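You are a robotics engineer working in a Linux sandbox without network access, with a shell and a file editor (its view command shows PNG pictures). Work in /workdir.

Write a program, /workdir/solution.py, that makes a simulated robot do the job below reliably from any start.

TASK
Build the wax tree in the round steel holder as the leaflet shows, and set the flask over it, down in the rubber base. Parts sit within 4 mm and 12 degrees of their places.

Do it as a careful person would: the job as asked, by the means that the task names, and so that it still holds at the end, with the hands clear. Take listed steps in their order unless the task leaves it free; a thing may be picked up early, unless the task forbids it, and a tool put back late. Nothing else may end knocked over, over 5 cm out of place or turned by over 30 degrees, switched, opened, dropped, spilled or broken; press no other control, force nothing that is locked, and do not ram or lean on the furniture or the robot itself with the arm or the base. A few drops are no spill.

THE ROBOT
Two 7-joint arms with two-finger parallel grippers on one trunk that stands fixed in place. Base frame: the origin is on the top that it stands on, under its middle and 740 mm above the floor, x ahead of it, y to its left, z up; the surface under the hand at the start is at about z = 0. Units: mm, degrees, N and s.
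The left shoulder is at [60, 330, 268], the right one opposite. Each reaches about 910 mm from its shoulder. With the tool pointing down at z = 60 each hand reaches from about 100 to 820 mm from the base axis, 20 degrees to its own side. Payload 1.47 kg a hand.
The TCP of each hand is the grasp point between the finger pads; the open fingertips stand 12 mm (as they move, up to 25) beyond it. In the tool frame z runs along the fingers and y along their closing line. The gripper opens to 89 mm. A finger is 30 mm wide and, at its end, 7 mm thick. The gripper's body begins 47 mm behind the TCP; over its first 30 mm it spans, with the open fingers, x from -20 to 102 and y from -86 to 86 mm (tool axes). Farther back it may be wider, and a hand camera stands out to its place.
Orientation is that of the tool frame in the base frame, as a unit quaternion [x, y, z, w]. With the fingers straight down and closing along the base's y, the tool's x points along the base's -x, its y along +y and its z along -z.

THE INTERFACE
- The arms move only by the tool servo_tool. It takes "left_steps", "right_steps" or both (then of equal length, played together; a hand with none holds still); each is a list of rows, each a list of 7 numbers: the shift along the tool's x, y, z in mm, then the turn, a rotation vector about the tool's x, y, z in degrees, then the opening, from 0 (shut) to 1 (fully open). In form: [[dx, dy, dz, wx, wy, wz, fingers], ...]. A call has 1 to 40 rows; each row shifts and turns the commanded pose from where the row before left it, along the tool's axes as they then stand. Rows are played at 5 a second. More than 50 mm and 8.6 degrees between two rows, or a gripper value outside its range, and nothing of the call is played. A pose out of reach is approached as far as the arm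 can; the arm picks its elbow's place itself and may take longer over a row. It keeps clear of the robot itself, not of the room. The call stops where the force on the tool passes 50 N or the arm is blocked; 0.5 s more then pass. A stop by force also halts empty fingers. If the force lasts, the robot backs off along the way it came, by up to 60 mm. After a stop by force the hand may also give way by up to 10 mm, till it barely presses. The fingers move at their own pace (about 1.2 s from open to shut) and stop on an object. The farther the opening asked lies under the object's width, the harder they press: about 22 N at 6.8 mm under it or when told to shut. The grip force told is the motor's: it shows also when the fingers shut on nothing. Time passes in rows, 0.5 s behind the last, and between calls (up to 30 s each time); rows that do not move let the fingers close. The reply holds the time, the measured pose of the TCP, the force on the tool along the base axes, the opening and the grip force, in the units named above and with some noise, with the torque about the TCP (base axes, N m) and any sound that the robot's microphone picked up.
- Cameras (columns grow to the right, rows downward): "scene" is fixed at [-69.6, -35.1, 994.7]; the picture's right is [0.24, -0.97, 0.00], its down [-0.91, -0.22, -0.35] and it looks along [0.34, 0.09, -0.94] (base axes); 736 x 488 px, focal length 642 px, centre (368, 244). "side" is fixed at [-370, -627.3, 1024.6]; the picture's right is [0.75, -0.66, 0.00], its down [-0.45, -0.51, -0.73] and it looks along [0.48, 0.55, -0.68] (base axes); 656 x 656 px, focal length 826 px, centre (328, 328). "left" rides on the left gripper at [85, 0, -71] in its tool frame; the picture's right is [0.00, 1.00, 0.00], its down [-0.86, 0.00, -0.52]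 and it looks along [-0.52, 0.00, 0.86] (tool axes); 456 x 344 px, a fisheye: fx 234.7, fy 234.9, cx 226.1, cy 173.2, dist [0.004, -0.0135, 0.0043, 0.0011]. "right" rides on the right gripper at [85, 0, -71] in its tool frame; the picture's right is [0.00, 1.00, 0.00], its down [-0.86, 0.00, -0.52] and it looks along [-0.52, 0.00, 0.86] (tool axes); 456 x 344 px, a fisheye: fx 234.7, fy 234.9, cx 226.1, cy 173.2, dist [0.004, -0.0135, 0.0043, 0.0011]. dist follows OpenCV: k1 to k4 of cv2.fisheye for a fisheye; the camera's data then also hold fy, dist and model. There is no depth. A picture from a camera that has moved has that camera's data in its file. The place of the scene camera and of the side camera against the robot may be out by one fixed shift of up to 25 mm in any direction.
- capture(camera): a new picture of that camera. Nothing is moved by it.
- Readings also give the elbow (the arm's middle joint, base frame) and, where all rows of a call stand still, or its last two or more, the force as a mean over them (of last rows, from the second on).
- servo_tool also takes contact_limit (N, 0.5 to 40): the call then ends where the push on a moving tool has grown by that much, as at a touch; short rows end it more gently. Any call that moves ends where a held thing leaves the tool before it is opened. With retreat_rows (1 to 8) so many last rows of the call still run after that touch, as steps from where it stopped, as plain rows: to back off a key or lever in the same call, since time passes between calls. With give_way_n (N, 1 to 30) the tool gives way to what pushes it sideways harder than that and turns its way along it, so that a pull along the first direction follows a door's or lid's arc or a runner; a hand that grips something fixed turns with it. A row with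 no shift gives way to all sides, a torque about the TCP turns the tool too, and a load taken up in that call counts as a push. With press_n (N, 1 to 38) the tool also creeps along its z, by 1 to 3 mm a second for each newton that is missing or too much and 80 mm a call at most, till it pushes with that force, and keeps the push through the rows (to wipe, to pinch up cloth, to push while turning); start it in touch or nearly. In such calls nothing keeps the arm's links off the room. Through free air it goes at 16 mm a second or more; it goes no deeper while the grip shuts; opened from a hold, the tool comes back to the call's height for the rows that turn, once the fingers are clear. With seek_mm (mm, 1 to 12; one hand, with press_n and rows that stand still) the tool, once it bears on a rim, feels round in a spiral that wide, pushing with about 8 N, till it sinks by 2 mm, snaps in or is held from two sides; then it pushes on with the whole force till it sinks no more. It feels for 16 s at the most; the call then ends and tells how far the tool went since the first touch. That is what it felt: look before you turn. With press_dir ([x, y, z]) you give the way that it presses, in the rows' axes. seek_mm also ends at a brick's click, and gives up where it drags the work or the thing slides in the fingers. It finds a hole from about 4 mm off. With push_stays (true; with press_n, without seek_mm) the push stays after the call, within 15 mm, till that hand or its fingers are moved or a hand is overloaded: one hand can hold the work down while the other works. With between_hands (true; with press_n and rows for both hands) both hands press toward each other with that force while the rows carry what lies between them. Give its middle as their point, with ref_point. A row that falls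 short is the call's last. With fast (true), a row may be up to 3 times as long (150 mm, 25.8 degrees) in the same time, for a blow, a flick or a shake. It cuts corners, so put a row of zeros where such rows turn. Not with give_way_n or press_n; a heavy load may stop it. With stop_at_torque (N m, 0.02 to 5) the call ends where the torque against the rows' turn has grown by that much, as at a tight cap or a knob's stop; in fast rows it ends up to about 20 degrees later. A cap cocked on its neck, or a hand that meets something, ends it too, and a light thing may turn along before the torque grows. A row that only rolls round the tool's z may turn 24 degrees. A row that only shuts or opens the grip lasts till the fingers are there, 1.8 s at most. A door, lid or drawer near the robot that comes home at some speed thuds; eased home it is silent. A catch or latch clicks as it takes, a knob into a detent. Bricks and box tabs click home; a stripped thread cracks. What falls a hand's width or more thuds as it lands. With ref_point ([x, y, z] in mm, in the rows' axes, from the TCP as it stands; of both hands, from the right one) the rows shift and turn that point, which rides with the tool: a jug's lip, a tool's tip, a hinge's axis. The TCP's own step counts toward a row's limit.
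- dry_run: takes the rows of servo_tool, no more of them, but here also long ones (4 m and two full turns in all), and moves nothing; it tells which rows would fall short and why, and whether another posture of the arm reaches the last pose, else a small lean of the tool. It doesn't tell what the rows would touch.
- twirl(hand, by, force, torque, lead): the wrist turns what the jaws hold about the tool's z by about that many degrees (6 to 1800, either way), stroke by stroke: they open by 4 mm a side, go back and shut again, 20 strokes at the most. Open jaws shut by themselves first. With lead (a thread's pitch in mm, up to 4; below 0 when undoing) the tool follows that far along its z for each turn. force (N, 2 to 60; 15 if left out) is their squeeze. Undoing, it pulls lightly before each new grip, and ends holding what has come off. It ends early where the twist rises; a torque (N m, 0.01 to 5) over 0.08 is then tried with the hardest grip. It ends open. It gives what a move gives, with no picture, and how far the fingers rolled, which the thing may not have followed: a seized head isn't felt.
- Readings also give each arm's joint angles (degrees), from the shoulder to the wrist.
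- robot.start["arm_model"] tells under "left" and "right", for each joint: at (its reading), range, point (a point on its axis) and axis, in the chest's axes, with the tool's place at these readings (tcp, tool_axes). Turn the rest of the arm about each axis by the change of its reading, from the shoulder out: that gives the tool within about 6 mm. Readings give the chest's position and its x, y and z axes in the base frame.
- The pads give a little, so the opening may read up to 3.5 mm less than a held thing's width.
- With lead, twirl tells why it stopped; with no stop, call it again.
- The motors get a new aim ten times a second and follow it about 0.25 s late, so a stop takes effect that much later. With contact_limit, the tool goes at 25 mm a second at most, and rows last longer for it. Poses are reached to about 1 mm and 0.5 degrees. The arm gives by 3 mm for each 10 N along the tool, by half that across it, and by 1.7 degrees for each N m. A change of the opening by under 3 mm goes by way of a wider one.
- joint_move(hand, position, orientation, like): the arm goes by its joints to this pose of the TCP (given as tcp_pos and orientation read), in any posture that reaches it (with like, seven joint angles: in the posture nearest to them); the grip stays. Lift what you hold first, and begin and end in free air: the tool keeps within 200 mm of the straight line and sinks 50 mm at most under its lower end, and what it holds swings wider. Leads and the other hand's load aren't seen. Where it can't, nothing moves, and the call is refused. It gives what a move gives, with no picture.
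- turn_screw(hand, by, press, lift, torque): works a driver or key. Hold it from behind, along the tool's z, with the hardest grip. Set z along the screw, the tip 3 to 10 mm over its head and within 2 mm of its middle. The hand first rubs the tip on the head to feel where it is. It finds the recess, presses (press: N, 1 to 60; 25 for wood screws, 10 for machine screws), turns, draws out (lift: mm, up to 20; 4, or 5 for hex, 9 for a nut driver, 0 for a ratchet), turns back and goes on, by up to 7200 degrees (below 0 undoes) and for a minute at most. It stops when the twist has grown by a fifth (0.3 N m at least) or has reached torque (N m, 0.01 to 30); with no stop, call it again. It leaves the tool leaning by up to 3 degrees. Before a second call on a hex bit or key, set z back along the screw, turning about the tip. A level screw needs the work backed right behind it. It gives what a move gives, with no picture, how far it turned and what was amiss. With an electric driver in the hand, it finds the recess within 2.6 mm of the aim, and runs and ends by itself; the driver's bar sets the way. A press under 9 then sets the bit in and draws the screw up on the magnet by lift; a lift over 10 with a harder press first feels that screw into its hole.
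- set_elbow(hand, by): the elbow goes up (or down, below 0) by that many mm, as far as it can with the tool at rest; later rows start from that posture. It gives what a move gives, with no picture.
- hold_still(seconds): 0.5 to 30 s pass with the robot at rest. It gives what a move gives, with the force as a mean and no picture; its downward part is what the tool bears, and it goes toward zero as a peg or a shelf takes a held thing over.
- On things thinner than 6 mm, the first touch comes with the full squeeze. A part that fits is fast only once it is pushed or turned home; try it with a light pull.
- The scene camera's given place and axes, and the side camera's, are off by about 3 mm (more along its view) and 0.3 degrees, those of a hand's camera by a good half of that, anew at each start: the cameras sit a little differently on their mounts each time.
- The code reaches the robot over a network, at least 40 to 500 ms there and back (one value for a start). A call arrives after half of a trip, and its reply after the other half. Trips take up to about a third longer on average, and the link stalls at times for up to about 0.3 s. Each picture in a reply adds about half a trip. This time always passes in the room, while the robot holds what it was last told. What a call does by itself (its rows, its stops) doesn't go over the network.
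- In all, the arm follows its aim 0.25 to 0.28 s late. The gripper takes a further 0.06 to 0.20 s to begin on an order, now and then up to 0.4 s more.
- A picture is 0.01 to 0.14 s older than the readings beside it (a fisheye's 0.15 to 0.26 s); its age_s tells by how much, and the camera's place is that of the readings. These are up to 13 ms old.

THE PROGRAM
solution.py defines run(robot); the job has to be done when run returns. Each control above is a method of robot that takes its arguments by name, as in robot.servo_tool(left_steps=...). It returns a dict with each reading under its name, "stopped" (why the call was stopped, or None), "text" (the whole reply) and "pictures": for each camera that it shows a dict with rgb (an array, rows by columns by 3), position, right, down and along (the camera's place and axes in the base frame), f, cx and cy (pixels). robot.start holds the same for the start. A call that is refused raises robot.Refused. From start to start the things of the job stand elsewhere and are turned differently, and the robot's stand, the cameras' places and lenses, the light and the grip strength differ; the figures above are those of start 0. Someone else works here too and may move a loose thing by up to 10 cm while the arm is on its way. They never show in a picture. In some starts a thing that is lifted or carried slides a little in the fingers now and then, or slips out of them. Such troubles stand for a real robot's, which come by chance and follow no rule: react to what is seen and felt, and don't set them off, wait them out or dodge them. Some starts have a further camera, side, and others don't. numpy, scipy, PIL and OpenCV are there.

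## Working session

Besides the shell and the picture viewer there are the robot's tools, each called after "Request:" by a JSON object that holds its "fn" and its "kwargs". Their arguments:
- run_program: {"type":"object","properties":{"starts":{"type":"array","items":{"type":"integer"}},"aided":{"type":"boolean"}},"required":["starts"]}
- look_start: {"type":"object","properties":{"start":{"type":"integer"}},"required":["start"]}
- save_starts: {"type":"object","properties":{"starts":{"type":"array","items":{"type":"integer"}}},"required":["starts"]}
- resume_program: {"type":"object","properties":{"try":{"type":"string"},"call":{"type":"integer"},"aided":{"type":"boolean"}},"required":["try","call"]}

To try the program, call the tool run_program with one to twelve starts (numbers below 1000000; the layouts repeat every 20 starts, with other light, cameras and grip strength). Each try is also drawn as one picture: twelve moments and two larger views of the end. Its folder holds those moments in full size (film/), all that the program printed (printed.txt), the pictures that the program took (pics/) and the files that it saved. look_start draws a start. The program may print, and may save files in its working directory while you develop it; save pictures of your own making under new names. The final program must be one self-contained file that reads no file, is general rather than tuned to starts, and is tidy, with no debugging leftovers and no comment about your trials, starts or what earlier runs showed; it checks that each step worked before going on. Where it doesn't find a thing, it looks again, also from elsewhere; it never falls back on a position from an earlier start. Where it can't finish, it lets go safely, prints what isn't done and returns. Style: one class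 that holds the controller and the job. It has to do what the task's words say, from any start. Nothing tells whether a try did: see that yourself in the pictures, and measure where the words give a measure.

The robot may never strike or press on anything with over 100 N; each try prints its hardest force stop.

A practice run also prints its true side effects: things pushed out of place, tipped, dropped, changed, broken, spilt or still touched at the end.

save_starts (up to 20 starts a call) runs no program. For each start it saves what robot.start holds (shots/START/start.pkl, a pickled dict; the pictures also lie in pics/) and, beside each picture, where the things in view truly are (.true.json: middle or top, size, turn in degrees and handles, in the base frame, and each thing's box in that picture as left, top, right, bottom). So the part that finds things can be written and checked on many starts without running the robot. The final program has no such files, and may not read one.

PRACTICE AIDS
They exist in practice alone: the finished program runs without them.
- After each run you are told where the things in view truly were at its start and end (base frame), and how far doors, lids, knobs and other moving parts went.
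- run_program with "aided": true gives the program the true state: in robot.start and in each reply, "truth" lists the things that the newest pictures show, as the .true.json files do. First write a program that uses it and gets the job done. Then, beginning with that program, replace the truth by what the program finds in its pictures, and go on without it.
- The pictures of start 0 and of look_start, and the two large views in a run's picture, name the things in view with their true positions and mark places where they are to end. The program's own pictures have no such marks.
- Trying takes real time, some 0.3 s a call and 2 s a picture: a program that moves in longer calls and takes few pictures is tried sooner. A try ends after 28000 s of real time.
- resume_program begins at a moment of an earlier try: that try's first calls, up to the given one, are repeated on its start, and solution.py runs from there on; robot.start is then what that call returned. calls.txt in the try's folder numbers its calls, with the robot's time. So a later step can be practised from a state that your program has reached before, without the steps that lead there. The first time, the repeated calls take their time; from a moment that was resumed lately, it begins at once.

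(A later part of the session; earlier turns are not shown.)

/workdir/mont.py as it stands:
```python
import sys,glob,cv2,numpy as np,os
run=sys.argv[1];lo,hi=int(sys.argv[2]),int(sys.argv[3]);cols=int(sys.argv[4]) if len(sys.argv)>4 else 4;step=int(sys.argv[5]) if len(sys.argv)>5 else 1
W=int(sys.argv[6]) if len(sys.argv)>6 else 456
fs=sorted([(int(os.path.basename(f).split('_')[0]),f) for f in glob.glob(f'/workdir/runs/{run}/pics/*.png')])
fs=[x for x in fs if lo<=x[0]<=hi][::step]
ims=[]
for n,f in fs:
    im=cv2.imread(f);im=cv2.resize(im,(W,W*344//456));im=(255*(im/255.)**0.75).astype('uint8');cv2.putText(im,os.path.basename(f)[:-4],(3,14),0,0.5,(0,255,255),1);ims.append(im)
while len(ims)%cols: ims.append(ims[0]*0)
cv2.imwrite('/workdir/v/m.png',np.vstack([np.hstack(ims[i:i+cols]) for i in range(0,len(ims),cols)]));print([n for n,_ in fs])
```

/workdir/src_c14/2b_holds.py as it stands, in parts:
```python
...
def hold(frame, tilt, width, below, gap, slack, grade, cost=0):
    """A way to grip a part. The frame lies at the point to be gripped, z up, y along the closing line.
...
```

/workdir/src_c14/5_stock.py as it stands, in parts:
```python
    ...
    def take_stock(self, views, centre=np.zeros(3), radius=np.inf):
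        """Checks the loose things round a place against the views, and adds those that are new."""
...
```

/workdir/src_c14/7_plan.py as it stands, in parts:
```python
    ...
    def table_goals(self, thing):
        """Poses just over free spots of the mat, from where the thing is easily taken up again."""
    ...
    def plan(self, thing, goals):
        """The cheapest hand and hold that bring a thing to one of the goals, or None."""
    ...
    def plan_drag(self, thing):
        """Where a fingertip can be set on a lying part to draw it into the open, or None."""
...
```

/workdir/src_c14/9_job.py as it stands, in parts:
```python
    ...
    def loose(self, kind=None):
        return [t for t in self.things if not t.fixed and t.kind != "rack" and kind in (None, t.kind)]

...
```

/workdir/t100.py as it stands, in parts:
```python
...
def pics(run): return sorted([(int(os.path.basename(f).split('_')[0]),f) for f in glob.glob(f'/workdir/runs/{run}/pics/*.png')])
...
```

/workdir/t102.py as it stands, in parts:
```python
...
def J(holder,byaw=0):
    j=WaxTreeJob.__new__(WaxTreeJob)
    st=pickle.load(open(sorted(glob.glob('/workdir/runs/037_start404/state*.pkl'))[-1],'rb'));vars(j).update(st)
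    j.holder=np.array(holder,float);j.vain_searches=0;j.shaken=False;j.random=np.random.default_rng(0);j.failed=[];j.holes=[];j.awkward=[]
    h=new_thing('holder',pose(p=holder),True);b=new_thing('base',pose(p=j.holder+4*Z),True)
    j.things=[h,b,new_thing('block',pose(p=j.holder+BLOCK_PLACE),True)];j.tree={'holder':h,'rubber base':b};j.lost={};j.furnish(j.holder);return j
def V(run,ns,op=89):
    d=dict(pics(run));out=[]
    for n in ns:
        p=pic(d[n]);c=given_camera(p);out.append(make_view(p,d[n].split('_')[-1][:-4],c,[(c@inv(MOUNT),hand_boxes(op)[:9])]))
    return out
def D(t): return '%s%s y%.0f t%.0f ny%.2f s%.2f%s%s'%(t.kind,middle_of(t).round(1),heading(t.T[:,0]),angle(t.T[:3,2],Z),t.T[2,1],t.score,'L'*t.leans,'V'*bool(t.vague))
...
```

```bash
cd /workdir; cat src/5_stock.py src/6_look.py
```

```text
    # ------------------------------------------------------------ finding the things

    def all_of(self, kind):
        return [thing for thing in self.things if thing.kind == kind]

    def forget(self, thing):
        self.things = [other for other in self.things if other is not thing]

    def give_up(self, thing):
        """Notes that a thing is no longer where it was, nor is what it carried."""
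        self.forget(thing)
        self.tree = {name: part for name, part in self.tree.items() if part is not thing}
        self.lost[thing.kind] = middle_of(thing) * [1, 1, 0]
        for seat in SEATS:
            if seat.name in self.tree and seat.on not in self.tree:
                self.give_up(self.tree[seat.name])

    def on_table(self, place, beyond=0):
        """Whether a place belongs to this job, rather than to the leaflet or the job next door."""
        x, y = place[:2] - self.holder[:2]
        robot = min(norm(place[:2] - foot) - radius for *foot, radius in FOOTPRINTS)
        return robot > 0 and -345 < y < 560 and -50 < place[0] and x < (self.leaflet + beyond if y < 245 else 400)

    def ground(self, kind, place):
        """The height of what a thing at this place stands on."""
        for thing in self.things:
            x, y, _ = apply(inv(thing.T), place)
            if thing.kind in ("rack", "block") and kind not in ROUND and kind != "rack":
                if (np.abs([x, y]) < SHAPES[thing.kind].points.max(0)[:2]).all():
                    return 14.2
            elif thing.kind == "base" and kind not in ROUND and np.hypot(x, y) < 50:
                return thing.T[2, 3] + 5
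        return 4 if kind != "holder" and norm(place[:2] - self.holder[:2]) < 55 else 0

    def resting(self, kind, R, place):
        """The pose of a thing that rests in this attitude with its middle over the place."""
        model, ground = SHAPES[kind], self.ground(kind, place)
        in_hole = kind in RINGS and R[2, 2] > 0.9 and ground > 10
        height = (IN_RACK if in_hole else ground) - (model.points @ R[2]).min()
        return pose(R, [*(place - R @ model.middle)[:2], height])

    def sightings(self, thing, views):
        """The nearest few views that show the thing unhidden."""
        model = SHAPES[thing.kind]
        points, middle = apply(thing.T, model.skin[::len(model.skin) // 40]), middle_of(thing)
        share, reach = (0.55, 520) if model.size > 50 else (0.85, 400)
        screens = [(other.T, SCREENS[other.kind]) for other in self.things if other.kind in SCREENS
                   and other.kind != thing.kind and (other.kind == "flask" or other.T[2, 3] > middle[2])]
        ranked = [(norm(view.camera[:3, 3] - middle), in_sight(view, points, screens).mean(), view)
                  for view in views]
        ranked = sorted((r for r in ranked if r[0] < reach and r[1] > share), key=lambda r: r[0] / r[1] ** 2)
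        return [view for _, _, view in ranked[:4]]

    def settle(self, thing, views):
        """Fits a thing to the views that show it, and scores how well it agrees with them."""
        views = self.sightings(thing, views)
        if not views:
            return
        kind, middle = thing.kind, SHAPES[thing.kind].middle
        if kind == "rack" and not thing.fixed:
            starts = [thing.T, *(likeness(view, kind, thing.T, 20)[1] for view in views)]
            thing.T = max(starts, key=lambda T: score_of(views, kind, T))
        if thing.leans:
            self.fit_leaning(thing, views[:3] + thing.views, [likeness(views[0], kind, thing.T, 6)[1]])
        else:
            fit([thing], views, [FLAT], (6, 4, 3, 2, 1.5) if SHAPES[kind].size > 50 else (4, 2.5, 1.5))
            if is_lying(thing) and self.touches(thing) and likeness(views[0], kind, thing.T, 3)[0] > 0.5:
                starts = [shifted(thing.T @ pose(turn(lean), middle) @ pose(p=-middle), 5 * Z)
                          for lean in (0 * X, 22 * X, -22 * X, 22 * Z, -22 * Z)]
                self.fit_leaning(thing, views[:3] + thing.views,
                                 [likeness(views[0], kind, T, 6)[1] for T in (thing.T, *starts)])
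        thing.score = score_of(views, kind, thing.T)

    def touches(self, thing):
        skin = skin_of(thing)
        others = [skin_of(other) for other in self.things if other is not thing
                  and norm(middle_of(other) - middle_of(thing)) < SHAPES[other.kind].size + 30]
        if not others:
            return False
        others = np.concatenate(others)
        others = others[others[:, 2] > skin[:, 2].min() + 2, :2]
        return len(others) > 0 and cKDTree(others).query(skin[:, :2])[0].min() < 1.5

    def fit_leaning(self, thing, views, starts):
        """Fits a part that may rest on another in any attitude, from several starting poses."""
        trials = [new_thing(thing.kind, T) for T in starts]
        for trial in trials:
            fit([trial], views, [FREE], (3, 2, 1.5, 1.5))
            if len(views) == 1:
                self.drop_along(trial, middle_of(trial) - views[0].camera[:3, 3])
        best = max(trials, key=lambda trial: agreement(views, trial))
        if thing.leans or agreement(views, best) > agreement(views, thing) + 0.03:
            thing.T, thing.leans = best.T, True

    def drop_along(self, thing, line):
        """Moves a thing along a line of sight until its lowest point is on the ground."""
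        lowest = min(skin_of(thing), key=lambda point: point[2])
        thing.T = shifted(thing.T, line * (self.ground(thing.kind, lowest) - lowest[2]) / line[2])

    def guess(self, view, pixel, colour, views):
        """The thing that best explains a patch of colour."""
        trials = []
        for kind, model in SHAPES.items():
            if model.colour != colour or kind == "block":
                continue
            top = at_height(view, pixel, 33)
            may_stand = self.ground(kind, top) > 10 or (kind == "band" and norm((top - self.holder)[:2]) > 75)
            stances = [(0, model.period)] * bool(may_stand or kind not in RINGS)
            stances += [(LYING[kind], 360 if model.period else 180)] if kind in LYING else []
            for lean, span in stances:
                place = at_height(view, pixel, 5 if lean else model.middle[2] + IN_RACK * (kind in RINGS))
                search = int(min(20, 3 + 80 * model.size / norm(place - view.camera[:3, 3])))
                poses = [self.resting(kind, rz(yaw) @ rx(lean), place) for yaw in np.arange(0, span + 1, 14.4)]
                score, T = max((likeness(view, kind, T, search) for T in poses), key=lambda r: r[0])
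                T = self.resting(kind, T[:3, :3], apply(T, model.middle))
                trials.append((score - 0.06 * (lean > 0 and kind != "signet"), kind, T))
        found = []
        for score, kind, T in sorted(trials, key=lambda r: -r[0])[:3]:
            if score > max(0.5, max(r[0] for r in trials) - 0.15):
                found.append(new_thing(kind, likeness(view, kind, T, 4)[1]))
                self.settle(found[-1], views)
        if all(thing.score < 0.85 for thing in found):
            found += filter(None, (self.guess_freely(view, pixel, kind, views) for kind in self.sought(colour)))
        return max(found, key=lambda t: t.score + 0.04 * t.T[2, 2] * (not t.leans), default=None)

    def sought(self, colour):
        """The kinds of small parts of a colour that have been seen before and are now missing."""
        return [kind for kind in self.missing()
                if kind in self.lost and kind not in ROUND and SHAPES[kind].colour == colour]

    def guess_freely(self, view, pixel, kind, views):
        """A part in whatever attitude explains a patch well from several sides, or None."""
        place = at_height(view, pixel, self.ground(kind, at_height(view, pixel, 20)) + 12)
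        aloft = [at_height(view, pixel, z) for z in (40, 65, 90)]
        colour = SHAPES[kind].colour
        place = max([place, *(p for p in aloft if norm((p - self.holder)[:2]) < 50)], key=lambda p: sum(
            sample(colour_map(seen, colour), project(seen, p + circle(10, 0)[None])).mean() for seen in views))
        thing = new_thing(kind, pose(p=place - SHAPES[kind].middle))
        views = [seen for seen in self.sightings(thing, views)[:3] if norm(seen.camera[:3, 3] - place) < 300]
        if len(views) < 2:
            return None
        thing.leans = True
        self.fit_leaning(thing, views, likely_poses(kind, place, views))
        thing.score = score_of(views, kind, thing.T) - 0.05
        return thing if thing.score > 0.62 and agreement(views, thing) > 0.4 else None

    def admit(self, thing, confirmed):
        """Adds a newly seen thing; where that makes one too many, the least certain one goes."""
        same_colour = [t for t in self.things if SHAPES[t.kind].colour == SHAPES[thing.kind].colour]
        if not self.on_table(middle_of(thing), 45 * (thing.score > 0.78)) or any(
                norm(middle_of(t) - middle_of(thing)) < 10 for t in same_colour):
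            return
        x, y, _ = skin_of(thing).max(0) - self.holder
        if x > self.leaflet and y < 245 and thing.score > 0.78:
            self.leaflet = x
            self.furnish(self.holder)
        x, y, z = middle_of(thing) - self.holder
        thing.vague = thing.score < 0.8 and self.is_roofed() and np.hypot(x, y) < 52 and z < 32
        self.things.append(thing)
        confirmed.append(thing)
        held = sum(load is not None and load.kind == thing.kind for load in self.load.values())
        if len(self.all_of(thing.kind)) + held > COUNTS[thing.kind]:
            def certainty(t):
                distance = norm(middle_of(t) - middle_of(thing))
                return t.score if distance > 140 or any(t is c for c in confirmed) else 0.5 + distance / 4000
            self.forget(min((t for t in self.all_of(thing.kind) if not t.fixed), key=certainty))

    def find_round(self, kind, views):
        found = []
        for place in find_circles(views, *ROUND[kind]):
            trial = new_thing(kind, pose(p=place))
            self.settle(trial, views)
            edges = agreement(self.sightings(trial, views), trial)
            if trial.score > 0.5 and edges > 0.38 and (kind == "holder" or self.on_table(trial.T[:3, 3])):
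                found.append((trial.score + edges, trial))
        if found:
            self.things.append(max(found, key=lambda entry: entry[0])[1])

    def patches(self, view, colour, centre, radius):
        """Patches of a colour that no known thing explains, each with its distance from the camera."""
        sought = bool(self.sought(colour))
        deceptive = ["flask", "runner", "band"] + ["base"] * (not sought) if colour == "olive" else []
        known = [t for t in self.things if SHAPES[t.kind].colour == colour or t.kind in deceptive]
        mask = (colour_map(view, colour) > 0.5) & open_area(view) & ~covered(view, known, 3)
        mask = cv2.morphologyEx(mask.astype(np.uint8), cv2.MORPH_CLOSE, np.ones((3, 3)))
        _, _, stats, pixels = cv2.connectedComponentsWithStats(mask)
        for area, pixel in zip(stats[1:, 4], pixels[1:]):
            place = at_height(view, pixel, 12)
            distance = norm(place - view.camera[:3, 3])
            large = area * (distance / view.focal[0]) ** 2 > (4000 if colour == "wood" else 45)
            near = distance < 430 and norm((place - centre)[:2]) < radius and self.on_table(place, 45 * sought)
            if large and near and in_sight(view, place + circle(7, 0, n=6)).all():
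                yield distance, pixel

    def take_stock(self, views, centre=np.zeros(3), radius=np.inf):
        """Checks the loose things round a place against the views, and adds those that are new."""
        confirmed = []
        for thing in [t for t in self.things if not t.fixed and not t.vague]:
            near = norm((middle_of(thing) - centre)[:2]) < radius + SHAPES[thing.kind].size
            if near and self.sightings(thing, views):
                self.settle(thing, views)
                if thing.score < 0.5 and agreement(self.sightings(thing, views), thing) < 0.42:
                    self.give_up(thing)
                thing.score = max(thing.score, 0.6)
                confirmed.append(thing)
        for kind in ("flask", "base"):
            if not self.all_of(kind) and not any(t and t.kind == kind for t in self.load.values()):
                self.find_round(kind, views)
        for colour in ("wood", "red", "purple", "blue", "olive"):
            seeds = [(*patch, view) for view in views for patch in self.patches(view, colour, centre, radius)]
            for _, pixel, view in sorted(seeds, key=lambda seed: seed[0]):
                known = [t for t in self.things if SHAPES[t.kind].colour == colour and t.kind != "block"]
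                if not any(norm(project(view, middle_of(t)) - pixel) < 9 for t in known):
                    thing = self.guess(view, pixel, colour, views)
                    if thing and thing.score > 0.55:
                        self.admit(thing, confirmed)
        self.survey_room()

    # ------------------------------------------------------------ looking

    def view(self, hand):
        picture = self.robot.capture(camera=hand)["pictures"][hand]
        screens = [(self.tool(h), hand_boxes(self.opening(h))[:9 if h == hand else None]) for h in HANDS]
        return make_view(picture, hand, self.tool(hand) @ self.mount[hand], [*screens, (pose(), MAST_PLATE)])

    def look(self, hand):
        self.readings = self.robot.hold_still(seconds=0.5)
        return self.view(hand)

    def aimed(self, hand, point, distance, yaw, tilt, off=20):
        """The tool pose whose camera sees a point at this distance, `off` degrees from the fingers' way."""
        R = tool_axes(yaw, tilt)
        return pose(R, point - R @ (distance * ry(-off) @ Z + self.mount[hand][:3, 3]))

    def viewpoint(self, hand, T):
        """The best posture for a picture and its cost, which is infinite where there is none."""
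        if self.hand_gaps(T, hand_boxes(89), self.room).min() > 15:
            for q, cost in zip(*self.postures(hand, T, 89)):
                return q, cost
        return None, np.inf

    def look_from(self, hand, poses):
        """The views from those of the tool poses that the arm can reach."""
        views = []
        for T in poses:
            q = self.viewpoint(hand, T)[0]
            if q is not None:
                with contextlib.suppress(Setback):
                    self.travel(hand, q)
                    if self.jaws[hand] < 89:
                        self.set_jaws(hand, 89)
                    views.append(self.look(hand))
        return views

    def outlooks(self, point, distance, tilts, off):
        """The tool poses from which an empty hand sees a point, the easiest first."""
        options, hands = [], [hand for hand in HANDS if not self.load[hand]]
        for hand, yaw, tilt in itertools.product(hands, np.arange(self.random.uniform(0, 45), 360, 45), tilts):
            T = self.aimed(hand, point, distance, yaw, tilt, off)
            cost = self.viewpoint(hand, T)[1] + 40 * self.is_parked(hand) + 40 * (tilt < 0)
            eye = (T @ self.mount[hand])[:3, 3]
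            if cost < np.inf and not hidden(eye, point + circle(20, 0, n=6), pose(), MAST_PLATE).any():
                options.append((cost, hand, T, eye))
        return sorted(options, key=lambda option: option[0])

    def look_round(self, point, count, distance=180):
        """Views of a point from clearly different sides; from higher up while the tall flask is not found."""
        views, distance = [], max(distance, 310 * ("flask" in self.missing()))
        for farther, tilts, off, wanted in ((0, (10, -15), 20, count), (50, (25, 0, -25), 38, min(count, 2))):
            options = self.outlooks(point, distance + farther, tilts, off) if len(views) < wanted else ()
            for _, hand, T, eye in options:
                if len(views) < wanted and all(angle(eye - point, v.camera[:3, 3] - point) > 33 for v in views):
                    views += self.look_from(hand, [T])
        return views

    def overview(self, hand, stations):
        return self.look_from(hand, [self.aimed(hand, np.array(s[:3], float), 0, *s[3:]) for s in stations])

    def find_holder(self):
        views = []
        for hand, stations in itertools.product(("right", "left"), (slice(0, 2), slice(2, 5))):
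            views += self.overview(hand, STATIONS[hand][stations])
            self.find_round("holder", views)
            if self.things:
                self.tree["holder"] = holder = self.things[0]
                holder.fixed, self.holder = True, holder.T[:3, 3]
                self.things.append(new_thing("block", pose(p=self.holder + BLOCK_PLACE), fixed=True))
                self.furnish(self.holder)
                return views
        raise Setback("the holder is not to be seen")

    def calibrate(self, views):
        """Corrects the mounts of both cameras from views of the holder; tells whether the views then agree."""
        holder = self.tree["holder"]
        near = [t for t in self.things if not t.fixed and not t.leans and t.score > 0.7
                and t.kind not in ("flask", "rack") and norm(middle_of(t) - self.holder) < 200]
        for things, reaches in (([holder], (9, 6, 4, 3, 2)), ([holder, *near], (2.5, 2, 1.5, 1.5))):
            for hand, change in fit(things, views, [FLAT] * len(things), reaches, HANDS).items():
                self.mount[hand] = self.mount[hand] @ change
        self.holder = holder.T[:3, 3]
        return all(agreement([view for view in views if view.hand == hand], holder) > 0.55 for hand in HANDS)

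    def survey(self):
        """Finds the holder and the parts, and calibrates the hands' cameras on them."""
        self.park("left")
        views = self.find_holder() + self.overview("right", STATIONS["right"][2:])
        views += self.overview("left", STATIONS["left"])
        self.take_stock(views)
        if "flask" in self.missing():
            self.search()
        close = []
        for turned in (0, 30):
            for hand, side in (("left", -1), ("right", 1)):
                close += self.look_from(hand, [
                    self.aimed(hand, self.holder + 5 * Z, 185, side * (yaw + turned), tilt, off) for yaw, tilt, off in
                    ((-90, -20, 20), (-90, 25, 15), (180, 0, 15), (90, -20, 20), (90, 25, 15))])
            if self.calibrate(close):
                break
        self.take_stock(close, self.holder, 130)
        self.search()
        self.find_holes()

    def missing(self):
        held = [load.kind for load in self.load.values() if load]
        return [kind for kind, count in COUNTS.items()
                if kind != "rack" and len(self.all_of(kind)) + held.count(kind) < count]

    def search(self):
        """Looks for what is missing: where it was last, round the holder, then all over the mat."""
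        last = [self.lost[kind] for kind in self.missing() if kind in self.lost]
        spots = [(place, 3, 230) for place in (*last, self.holder + 20 * Z)]
        spots += [(np.array([x, y, 0.0]), 1, 260)
                  for y, x in itertools.product((20, 200, 380, 500, -160, -300), (420, 260, 110, 570))
                  if x < 500 or y > 300]
        for place, count, distance in spots:
            if self.missing():
                known = list(self.things)
                self.take_stock(self.look_round(place, count, distance), place, 250)
                for thing in [t for t in self.loose() if t.score < 0.85 and all(t is not k for k in known)]:
                    self.examine(thing)
        if self.missing() and self.is_roofed():
            self.look_under_tree()

    def is_roofed(self):
        """Whether a runner stands over the rubber base."""
        return any(norm((runner.T[:3, 3] - self.holder)[:2]) < 10 and runner.T[2, 3] > 20
                   for runner in self.all_of("runner"))

    def look_under_tree(self):
        """Notes a missing part whose colour shows under the runner, though its pose cannot be told there."""
        views = self.look_round(self.holder + 15 * Z, 4)
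        for kind in self.missing():
            for view in views:
                for _, pixel in self.patches(view, SHAPES[kind].colour, self.holder, 50):
                    if kind in LYING and kind in self.missing():
                        T = self.resting(kind, rx(LYING[kind]), at_height(view, pixel, 14))
                        self.things.append(new_thing(kind, T))
                        self.things[-1].vague = True

    def examine(self, thing):
        """Finds a thing anew from close by, from several sides."""
        place = middle_of(thing)
        views = self.look_round(place, 3, 150 + SHAPES[thing.kind].size * 2)
        if thing.vague or self.sightings(thing, views):
            self.forget(thing)
            self.lost[thing.kind] = place * [1, 1, 0]
        self.take_stock(views, place, 60)
        if thing.vague and thing.kind in self.missing() and self.is_roofed():
            self.things.append(thing)
        for other in self.loose():
            if norm(middle_of(other) - place) < 40:
                other.views, other.examined = views, True

    def spots_of(self, holes, view, reach):
        """For each of the rack's holes that nothing hides, by its number: where the view shows it, or None."""
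        view = self.unhidden(view, self.all_of("rack")[0], ())
        clear = ~covered(view, [thing for thing in self.things if thing.kind != "rack"], 6)
        return {k: dark_spot(view, hole, reach) for k, hole in enumerate(holes)
                if in_sight(view, hole + circle(6, 0, n=6)).all()
                and clear[tuple(project(view, hole).astype(int)[::-1])]}

    def find_holes(self):
        """Finds the empty holes of the rack from close by."""
        for rack in self.all_of("rack"):
            views, rack.fixed = self.look_round(middle_of(rack), 2, 210), False
            self.take_stock(views, middle_of(rack), 130)
        for rack in self.all_of("rack"):
            found, self.holes = [self.spots_of(apply(rack.T, RACK_HOLES), view, 4.5) for view in views], []
            for k in range(len(RACK_HOLES)):
                spots = [spots[k] for spots in found if spots.get(k) is not None]
                if spots and np.ptp(spots, axis=0).max() < 2.5:
                    self.holes.append(np.mean(spots, axis=0))
            rack.fixed = len(self.holes) > 0

    def follow_rack(self, place, view):
        """Follows the loose rack by its holes near a place, and tells how far it has shifted there."""
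        holes = [hole for hole in self.holes if norm((hole - place)[:2]) < 85]
        spots = self.spots_of(holes, view, 6)
        found = [(spot - holes[k], (20 + norm(holes[k] - place)) ** -2)
                 for k, spot in spots.items() if spot is not None]
        if len(found) < len(spots) / 2 - 0.5:
            self.holes, self.all_of("rack")[0].fixed = [], False
            raise Setback("the rack has moved")
        shift = sum((by * weight for by, weight in found), 0 * X) / (sum(weight for _, weight in found) + 1e-9)
        self.holes = [hole + shift for hole in self.holes]
        for rack in self.all_of("rack"):
            rack.T = shifted(rack.T, shift)
        return shift

    def unhidden(self, view, part, others):
        """The view without what the held part and the higher of the other parts hide of this one."""
        for other in others:
            if other.T[2, 3] > part.T[2, 3] + 1 and other.kind != "runner":
                view = behind(view, other.T, SHAPES[other.kind].boxes)
        for hand, load in self.load.items():
            if load:
                view = behind(view, self.tool(hand) @ load.T, SHAPES[load.kind].boxes)
        return view

    def refit(self, name, *views):
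        """Follows a part of the tree that has shifted or turned; tells how well the views agree with it."""
        part = self.tree[name]
        views = [self.unhidden(view, part, self.tree.values()) for view in views]
        T = best_fit(part.kind, turns_of(part), views, SEATED)
        if part.kind == "base":
            T = shifted(T, 0.6 * (self.holder - T[:3, 3]) * [1, 1, 0])
        self.follow(name, T)
        return agreement(views, part)

    def follow(self, name, T):
        """Notes a new pose for a part of the tree and the rings on it."""
        change, self.tree[name].T = T @ inv(self.tree[name].T), T
        for seat in SEATS:
            if seat.on == name and seat.radius and seat.name in self.tree:
                self.tree[seat.name].T = change @ self.tree[seat.name].T
        self.survey_room()

    def stance(self, name, *views):
        """How far a part of the tree is tipped, and how well the views then agree with it."""
        trial = new_thing(self.tree[name].kind, self.tree[name].T)
        views = [self.unhidden(view, trial, self.tree.values()) for view in views]
        fit([trial], views, [ROCKING], (5, 4, 3, 2, 1.5))
        return angle(trial.T[:3, 2], Z), agreement(views, trial)

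    def confirm(self, seat, views):
        """Whether the views show a part standing in its seat; if not, it counts as lost.

        A trunk has few edges against the runner under it, and is told by the colour of its tip.
        """
        part = self.tree[seat.name]
        lean, edges = (0, 1) if part.kind in (*ROUND, *RINGS) else self.stance(seat.name, *views)
        seen = max(likeness(view, part.kind, part.T, 4)[0] for view in views)
        if part.kind in TRUNKS:
            tip = apply(part.T, np.outer(SHAPES[part.kind].height - np.arange(3, 10), Z))
            edges = min(sample(colour_map(view, "red"), project(view, tip[None])).mean() for view in views)
        if lean > 13 or edges < 0.26 or seen < (0.55 if seat in self.top_seats() else 0.3):
            self.give_up(part)
        return seat.name in self.tree

    def top_seats(self):
        """The filled seats that lie open to view: those from the flask or the highest runner on."""
        seats = [seat for seat in SEATS if seat.name in self.tree]
        return seats[max([0] + [k for k, seat in enumerate(seats) if seat.kind in ("runner", "flask")]):]

    def gauge(self, hand, views):
        """The held part's pose in the tool frame, from views in that frame; one view keeps its height."""
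        load = self.load[hand]
        frame = pose(ry(heading(load.T[[2, 0], 2])))
        starts, slack = turns_of(load), load.hold.slack * np.array([1, 1, 0.01, 1, 1, 1])
        if len(views) > 1:
            middle, slack = middle_of(load), load.hold.slack
            starts += [pose(ry(swing), middle + shift) @ shifted(load.T, -middle) for swing, shift in
                       itertools.product((0, 9, -9, 20, -20), (0 * X, 4 * X, -4 * X, 4 * Z, -4 * Z))][1:]
        return frame @ best_fit(load.kind, inv(frame) @ starts, [seen_from(v, inv(frame)) for v in views], slack)

    def show(self, hand):
        """Measures the grip with both cameras, in two postures."""
        load, views = self.load[hand], []
        self.park(OTHER[hand])
        for q in SHOWN[[0, 2 if load.hold.slack == BY_EDGES else 1]]:
            self.travel(hand, q)
            self.check_held(hand)
            views += [seen_from(view, inv(self.tool(hand))) for view in (self.look(hand), self.view(OTHER[hand]))]
        T = self.gauge(hand, views)
        if agreement(views, new_thing(load.kind, T)) < 0.34:
            load.setbacks = HOPELESS
            raise Setback(f"the {load.kind} is not held as it should be")
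        load.T, load.unsure = shifted(T, GAUGE_OFFSET), False

    @staticmethod
    def gauge_flask(load, view):
        """The flask is so large that one view tells how it has slid and sagged in the fingers."""
        trial = new_thing("flask", load.T)
        fit([trial], [view], [load.hold.slack], (12, 9, 6, 4, 3, 2, 1.5))
        if agreement([view], trial) > 0.45:
            load.T = shifted(trial.T, GAUGE_OFFSET)
        elif load.setbacks:
            load.setbacks = HOPELESS
            raise Setback("the flask is not held as it should be")

    def check_grip(self, hand, view):
        """Makes sure by the hand's own camera that the part has not slid in the fingers."""
        load, eye, view = self.load[hand], self.mount[hand][:3, 3], seen_from(view, inv(self.tool(hand)))
        if load.kind == "flask":
            return self.gauge_flask(load, view)
        T = self.gauge(hand, [view])
        points = np.outer([1, load.hold.slack == BY_EDGES], SHAPES[load.kind].middle)
        slid = max(np.radians(angle(a - eye, b - eye)) * norm(a - eye)
                   for a, b in zip(apply(T, points), apply(load.T, points)))
        if slid > 1.3 and load.kind not in ROUND and load.setbacks < 2:
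            load.unsure = True
            raise Setback(f"the {load.kind} has slid in the fingers")
        if load.hold.slack == BY_SHAFT:
            load.T = T
```

```bash
cd /workdir; python mont.py 042_start700 600 720 4 2 380; ls runs/042_start700/pics | sed -n '60,110p' | tr '\n' ' '; awk '$1>620{print $4}' runs/042_start700/calls.txt | sort | uniq -c; awk '$1>620 && $4!="joint_move" && $4!="hold_still" && $4!="capture"' runs/042_start700/calls.txt | head -50
```

```text
[606, 610, 617, 628, 658, 669, 676, 691, 708]
1105_left.png 1110_left.json 1110_left.png 1123_right.json 1123_right.png 1127_right.json 1127_right.png 1133_left.json 1133_left.png 113_left.json 113_left.png 1143_left.json 1143_left.png 1153_left.json 1153_left.png 1160_left.json 1160_left.png 1167_left.json 1167_left.png 1178_left.json 1178_left.png 118_left.json 118_left.png 1191_left.json 1191_left.png 1201_left.json 1201_left.png 1209_left.json 1209_left.png 1214_left.json 1214_left.png 1223_left.json 1223_left.png 1233_left.json 1233_left.png 1241_left.json 1241_left.png 1245_left.json 1245_left.png 124_left.json 124_left.png 1256_left.json 1256_left.png 1265_left.json 1265_left.png 1272_left.json 1272_left.png 1283_left.json 1283_left.png 1297_left.json 1297_left.png     261 capture
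    382 hold_still
   1392 joint_move
      7 servo_tool
1047 1701.6 s servo_tool
1888 3422.1 s servo_tool
1938 3526.1 s servo_tool
2048 3759.2 s servo_tool
2292 4292.6 s servo_tool
2479 4682.9 s servo_tool
2516 4765.3 s servo_tool
```

View /workdir/v/m.png

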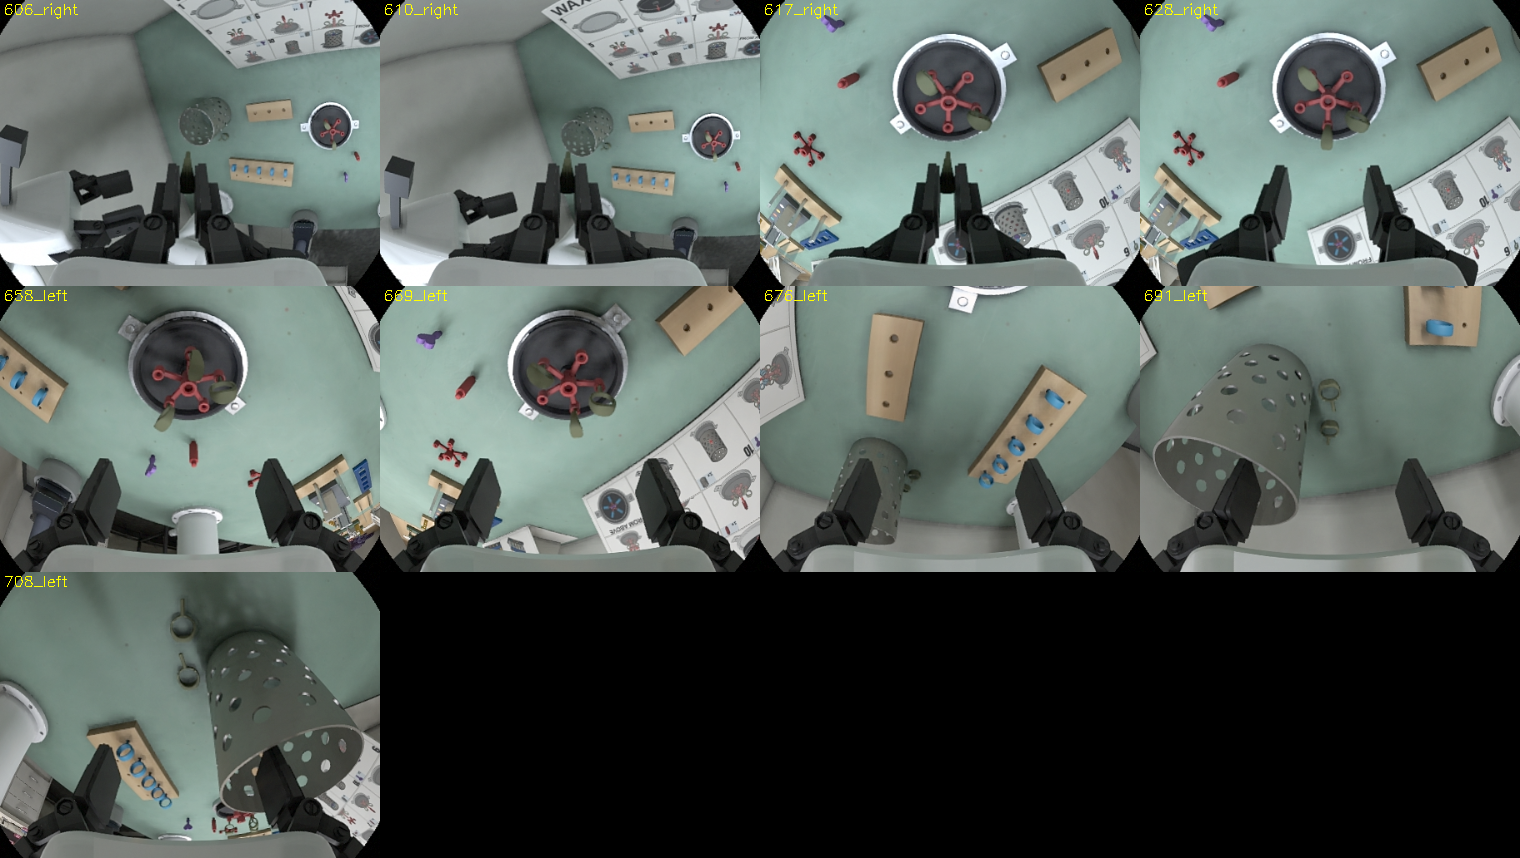

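```bash
cd /workdir; cat > t110.py <<'E'
from t102 import *
R='042_start700'
print([n for n,_ in pics(R) if 660<n<800])
j=J((337,-70,0))
ns=[n for n,_ in pics(R) if 670<n<760]
v=V(R,ns);t0=time.time()
j.take_stock(v,np.array([350,280,0.]),220)
print('%.1fs'%(time.time()-t0),[D(t) for t in j.things])
pickle.dump(j.things,open('/tmp/th700.pkl','wb'))
for t in j.loose('signet'):
    t0=time.time();m=j.plan(t,j.table_goals(t));print(D(t),'plan',m and (m.hand,m.hold.cost,m.hold.width,round(m.cost)),time.time()-t0)
    t0=time.time();m=j.plan_drag(t);print('drag',m and (m.hand,m.shift,round(m.cost)),time.time()-t0)
for t in j.loose('flask'):
    g=j.table_goals(t);print(len(g),[x.T[:3,3] for x in g[::12]])
    m=g and j.plan(t,g);print(D(t),'plan',m and (m.hand,m.goal.T[:3,3],round(m.cost)))
E
python t110.py; cat src/4_motion.py
```

```text
[665, 669, 672, 676, 679, 691, 702, 708, 715, 727, 731, 739, 744, 752, 756, 764, 769, 780, 784, 792, 797]
2.8s ['holder[337. -70.   7.] y0 t0 ny0.00 s0.00', 'base[337. -70.  14.] y0 t0 ny0.00 s0.00', 'block[392.2  94.8  14. ] y0 t0 ny0.00 s0.00', 'flask[402.  257.8  65. ] y1 t0 ny-0.00 s0.92', 'rack[200.6 143.4  14. ] y174 t0 ny0.00 s0.87', 'band[216.1 103.4  32.8] y174 t0 ny0.00 s0.95', 'band[229.3 222.2  32.8] y177 t0 ny0.00 s0.97', 'band[220.3 143.1  32.8] y174 t0 ny-0.00 s0.89', 'band[224.7 183.   32.8] y174 t0 ny-0.00 s0.93', 'signet[349.9 333.    4.2] y-20 t85 ny1.00 s0.94', 'signet[337.7 281.1   4.2] y-2 t85 ny1.00 s0.86']
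signet[349.9 333.    4.2] y-20 t85 ny1.00 s0.94 plan None 6.259562969207764
drag None 4.021124601364136
signet[337.7 281.1   4.2] y-2 t85 ny1.00 s0.86 plan None 4.692976236343384
drag None 2.2524445056915283
60 [array([ 220., -225.,    3.]), array([490., 300.,   3.]), array([ 325., -285.,    3.]), array([490., 390.,   3.]), array([235., 405.,   3.])]
flask[402.  257.8  65. ] y1 t0 ny-0.00 s0.92 plan ('left', array([490., 300.,   3.]), 115)
# ---------------------------------------------------------------- the robot at work

# Raised where a step did not work out; the job then looks again and tries once more.
Setback = RuntimeError


class WaxTreeJob:
    """Keeps a model of the things on the mat, checks it against the hand cameras, and fills seat after seat."""

    # ------------------------------------------------------------ state and readings

    def __init__(self, robot):
        self.robot = robot
        self.readings = robot.start
        self.aim = {hand: self.tool(hand) for hand in HANDS}
        self.jaws = {hand: min(self.opening(hand), 89) for hand in HANDS}
        self.load, self.trail = {hand: None for hand in HANDS}, {hand: [] for hand in HANDS}
        self.mount = {hand: inv(self.tool(hand)) @ given_camera(robot.start["pictures"][hand])
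                      for hand in HANDS}
        self.things, self.tree, self.holes, self.lost = [], {}, [], {}
        self.failed, self.awkward, self.vain_searches, self.shaken = [], [], 0, False
        self.holder, self.leaflet = np.array([290.0, -20, 0]), 183
        self.random = np.random.default_rng(0)
        self.furnish(None)

    def tool(self, hand):
        R = Rotation.from_quat(self.readings[hand + "_orientation"]).as_matrix()
        return pose(R, self.readings[hand + "_tcp_pos"])

    def joints(self, hand):
        return np.array(self.readings[hand + "_joint angles"], float)

    def opening(self, hand):
        return self.readings[hand + "_gripper_width"]

    # ------------------------------------------------------------ free room

    def furnish(self, holder):
        """Sets up what stands fixed; until the holder is found, at its nearest possible place."""
        x, y = (225, -85) if holder is None else holder[:2]
        self.walls = np.array([x + 400, y + 553])
        slope = np.linspace(0, 1, 36)[:, None] * [165, 0, 262]
        edge = np.outer(np.arange(y - 760, y + (400 if holder is None else 245), 9.0), Y)
        leaflets = (edge[:, None] + slope).reshape(-1, 3) + (x + self.leaflet) * X
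        side = 50 if holder is None else y
        neighbour = box_skin((x - 150, side - 560, 0), (x + 190, side - 345, 85), 10)
        mast = [turned_skin([(52, 0), (52, 100)], 6), box_skin(*MAST_PLATE[0], 6),
                turned_skin([(26, 120), (26, 900)], 20), box_skin((-300, 0, 120), (-40, 0, 900), 45)]
        feet = [turned_skin([(65, 0), (65, 14), (50, 14)], 6) + SHOULDER * [1, side, 0] for side in (1, -1)]
        self.fixed = np.concatenate([leaflets, neighbour, *mast, *feet])
        self.survey_room()

    def room_without(self, thing):
        return np.concatenate([self.fixed, *(skin_of(t) for t in self.things if t is not thing)])

    def survey_room(self):
        """Gathers the points that the arms must keep clear of."""
        self.room = self.room_without(None)
        self.tall = cKDTree(self.room[self.room[:, 2] > 48])

    def wall_gaps(self, centres):
        """The spare room to the walls. Near its own foot an arm dodges by itself, and so needs more."""
        gaps = ((self.walls - centres[:, LINK > 0, :2]).min(2) - WALL_RADIUS[LINK > 0]).min(1)
        foot = norm(centres[:, LINK == 0, None] - centres[:, None, LINK > 2], axis=3) - RADIUS[LINK > 2]
        return gaps - 8 - np.maximum(0, 60 + RADIUS[LINK == 0] - foot.min(2)).max(1)

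    def arm_gaps(self, hand, q, other, opening):
        """The spare room of an arm in each posture, with the other arm in the given one."""
        C = forward(hand, q)[1]
        arm = (LINK > 0) & (LINK < 6)
        room = self.tall.query(C[:, arm], distance_upper_bound=120)[0]
        room = np.minimum(room, C[:, arm, 2] - 45) - RADIUS[arm]
        bounded = [C[:, LINK > 4, 0].min(1) + 170, C[:, ELBOW, 0] + 110, 590 - C[:, FINGERS, 2].max(1)]
        i, j = np.nonzero((LINK - LINK[:, None] > 2) & (LINK[:, None] < 4))
        itself = norm(C[:, i] - C[:, j], axis=2) - RADIUS[i] - RADIUS[j] - 6 * (LINK[i] > 0) * (LINK[j] == 6)
        itself -= FINGERS[j] * max(0, 0.65 * (opening - 28))
        D = forward(OTHER[hand], other)[1][0]
        apart = norm(C[:, 5:, None] - D, axis=3) - RADIUS[5:, None] - RADIUS - 30 * (LINK > 0)
        return np.min([room.min(1) - 8, self.wall_gaps(C), *bounded, itself.min(1), apart.min((1, 2))], axis=0)

    @staticmethod
    def hand_gaps(T, boxes, points):
        """The spare room of boxes that ride on a tool pose, against points and the table."""
        tips = apply(T, corners(boxes))
        low, high = tips.min((0, 1)) - 25, tips.max((0, 1)) + 25
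        near = points[((points > low) & (points < high)).all(1)]
        return np.minimum(box_gaps(boxes, apply(inv(T), near)), tips[..., 2].min(1))

    def postures(self, hand, T, opening):
        """The free postures for a tool pose and what each costs, the best first."""
        q = inverse(hand, T)
        cost = 0.1 * (np.maximum(0, abs(q - EASY) - EASY_SPAN) ** 2).sum(1)
        cost += 0.1 * np.maximum(0, abs(q[:, 0] + q[:, 2]) - 115) ** 2
        cost += abs(q) @ [0.1, 0, 0.2, 0, 0.3, 0, 0] + 0.3 * abs(q - self.joints(hand)).max(1)
        q, cost = q[cost < 400], cost[cost < 400]
        if not len(q):
            return q, cost
        gap = self.arm_gaps(hand, q, PARKED, opening)
        cost += 3 * np.maximum(0, 25 - gap) + 0.3 * max(0, MIRROR[hand][1, 1] * T[1, 3] - 120)
        cost += 4 * np.maximum(0, 22 - self.wall_gaps(forward(hand, q)[1]))
        order = [k for k in np.argsort(cost) if gap[k] > 0]
        return q[order], cost[order]

    @staticmethod
    def posture_near(hand, T, like):
        q = inverse(hand, T, spare=2)
        if len(q):
            best = q[norm(q - like, axis=1).argmin()]
            return best if abs(best - like).max() < 45 else None
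        return None

    # ------------------------------------------------------------ long moves

    def carried_boxes(self, hand):
        boxes, load = hand_boxes(self.opening(hand)), self.load[hand]
        if load is None:
            return boxes
        return np.concatenate([boxes, bounds(skin_of(load))])

    def spare_room(self, hand, q):
        """For each posture in turn: the room above things not yet seen, for the arm, and for the hand."""
        boxes, tools = self.carried_boxes(hand), forward(hand, q)[0]
        floor = 150 if "flask" in self.missing() else 60
        above = (tools[:, 2, :3] @ corners(boxes).reshape(-1, 3).T).min(1) + tools[:, 2, 3] - floor
        gaps = self.arm_gaps(hand, q, self.joints(OTHER[hand]), self.opening(hand))
        for T, height, gap in zip(tools, above, gaps):
            yield height, gap, self.hand_gaps(T, boxes, self.room).min() - 20

    def advance_to(self, hand, a, b, ends):
        """The farthest free posture on the straight way from a to b; less room is asked near the ends."""
        length = norm(np.diff(forward(hand, np.linspace(a, b, 9))[1], axis=0), axis=2).max(1).sum()
        q = np.linspace(a, b, int(length / 18) + 3)
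        away = norm(forward(hand, q)[1][:, None, LINK == 6] - ends.centres[:, LINK == 6], axis=3).max(2)
        asked = np.minimum(0, (ends.gaps + away[..., None] / 10 - 2).min(1))
        for k, gaps in enumerate(self.spare_room(hand, q)):
            if (gaps < asked[k]).any():
                return q[max(0, k - 2)]
        return b

    def waypoints(self, hand, trees):
        """Postures for two trees to grow towards in turn: over their roots first, then at random."""
        roots = [tree[0][0] for tree in trees]
        for lift, root in itertools.product((45, 110, 190), roots):
            yield self.posture_near(hand, shifted(forward(hand, root)[0][0], lift * Z), root)
        for q in (PARKED, *self.trail[hand][-3:]):
            yield from (q, q)
        for tree in 250 * trees:
            mixed = np.choose(self.random.integers(3, size=7), [*roots, PARKED])
            centre = tree[self.random.integers(len(tree))][-1] if self.random.random() < 0.6 else mixed
            yield np.clip(self.random.normal(centre, self.random.uniform(8, 35)), LOW + 5, HIGH - 5)

    def route(self, hand, goal):
        """Postures that lead freely from the present one to the goal, or None."""
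        both = np.array([self.joints(hand), goal])
        ends = SimpleNamespace(centres=forward(hand, both)[1], gaps=np.array(list(self.spare_room(hand, both))))

        def grow(tree, target):
            branch = min(tree, key=lambda way: norm(way[-1] - target))
            q = self.advance_to(hand, branch[-1], target, ends)
            if q is target or abs(q - branch[-1]).max() > 2:
                tree.append([*branch, q])
                return q
            return None

        trees = [[both[0]]], [[goal]]
        for k, target in enumerate(itertools.chain([both[0]], self.waypoints(hand, trees))):
            reached = None if target is None else grow(trees[1 - k % 2], target)
            if reached is not None and grow(trees[k % 2], reached) is reached:
                return self.shortened(hand, trees[0][-1] + trees[1][-1][-2::-1], ends)
        return None

    def shortened(self, hand, way, ends):
        """The postures of a way without the first and those that can be passed by."""
        if len(way) == 1:
            return []
        for k in range(len(way) - 1, 0, -1):
            if k == 1 or self.advance_to(hand, way[0], way[k], ends) is way[k]:
                return [way[k], *self.shortened(hand, way[k:], ends)]

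    def follow_route(self, hand, way):
        if way is None:
            raise Setback(f"there is no free way for the {hand} arm")
        for q in way:
            self.trail[hand].append(self.joints(hand))
            self.swing(hand, self.joints(hand), q)

    def swing(self, hand, a, b):
        """One leg by the joints, halved until it is short and nearly straight and the robot accepts it."""
        T, C = forward(hand, np.linspace(a, b, 13))
        P, longest = T[:, :3, 3], 80 if self.wall_gaps(C).min() > 25 else 30
        bow = norm(P - np.linspace(P[0], P[-1], 13), axis=1).max()
        if bow < 50 and abs(a - b).max() < longest and P[:, 2].min() > min(P[0, 2], P[-1, 2]) - 35:
            with contextlib.suppress(self.robot.Refused):
                self.readings = self.robot.joint_move(
                    hand=hand, position=P[-1].tolist(), like=b.tolist(),
                    orientation=Rotation.from_matrix(T[-1, :3, :3]).as_quat().tolist())
                self.aim[hand] = self.tool(hand) if self.readings["stopped"] else T[-1]
                if self.readings["stopped"]:
                    raise Setback(f"the {hand} arm was stopped on its way")
                if norm(forward(hand, self.joints(hand))[1][0, ELBOW] - C[-1, ELBOW]) > 30:
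                    raise Setback(f"the {hand} arm took another posture")
                return
        if abs(a - b).max() > 16:
            self.swing(hand, a, (a + b) / 2)
            self.swing(hand, (a + b) / 2, b)
        elif self.slide(hand, T[-1]) or not alike(self.tool(hand), T[-1], 5, 3):
            raise Setback(f"the {hand} arm refused a move")

    def travel(self, hand, goal, then=()):
        """Goes to a posture. The other arm makes way for it and for the postures to follow."""
        other = OTHER[hand]
        room = self.arm_gaps(hand, np.array([goal, *then]), self.joints(other), 0).min()
        way = self.route(hand, goal) if room > 0 or self.is_parked(other) else None
        if way is None and not self.is_parked(other):
            self.park(other)
            way = self.route(hand, goal)
        try:
            self.follow_route(hand, way)
        except Setback:
            self.failed.append((hand, forward(hand, [goal, *then][-1])[0][0]))
            raise

    def is_parked(self, hand):
        return abs(self.joints(hand) - PARKED).max() < 3

    def park(self, hand):
        if not self.is_parked(hand):
            self.follow_route(hand, self.route(hand, PARKED))

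    # ------------------------------------------------------------ short moves

    def rows(self, hand, start, T, step):
        spin, shift = turn_vector(start[:3, :3].T @ T[:3, :3]), T[:3, 3] - start[:3, 3]
        n = int(min(36, max(1, np.ceil(norm(shift) / step), np.ceil(norm(spin) / 8))))
        return [[*((start[:3, :3] @ turn(spin * k / n)).T @ shift / n).tolist(),
                 *(spin / n).tolist(), float(self.jaws[hand] / 89)] for k in range(n)]

    def slide(self, hand, T, step=20, still=0, **options):
        """A straight move; tells whether it was stopped."""
        rows = self.rows(hand, self.aim[hand], T, step)
        rows += [[0] * 6 + rows[-1][6:]] * still
        self.readings = self.robot.servo_tool(**{hand + "_steps": rows}, **options)
        stopped = bool(self.readings["stopped"])
        astray = norm(self.tool(hand)[:3, 3] - T[:3, 3]) > 3
        self.aim[hand] = self.tool(hand) if stopped or astray else T
        return stopped

    def steer(self, hand, T, point):
        """A careful straight move, corrected for where a point of the tool frame has come to be."""
        if self.slide(hand, T, step=10, contact_limit=4):
            return True
        for _ in range(3):
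            error = apply(T, point) - apply(self.tool(hand), point)
            if norm(error[:2]) > 0.6:
                self.slide(hand, shifted(self.aim[hand], error * [0.5, 0.5, 0]))
        return False

    def press(self, hand, force, shift, **options):
        """Keeps a push straight down while the hand shifts or feels round."""
        start = self.aim[hand]
        rows = self.rows(hand, start, shifted(start, shift), 3)
        self.readings = self.robot.servo_tool(**{hand + "_steps": rows + [[0] * 6 + rows[-1][6:]] * 4}, **options,
                                              press_n=force, press_dir=(-start[2, :3]).tolist())
        self.aim[hand] = self.tool(hand)

    def set_jaws(self, hand, opening, still=1):
        self.jaws[hand] = float(np.clip(opening, 0, 89))
        self.slide(hand, self.aim[hand], still=still)
```

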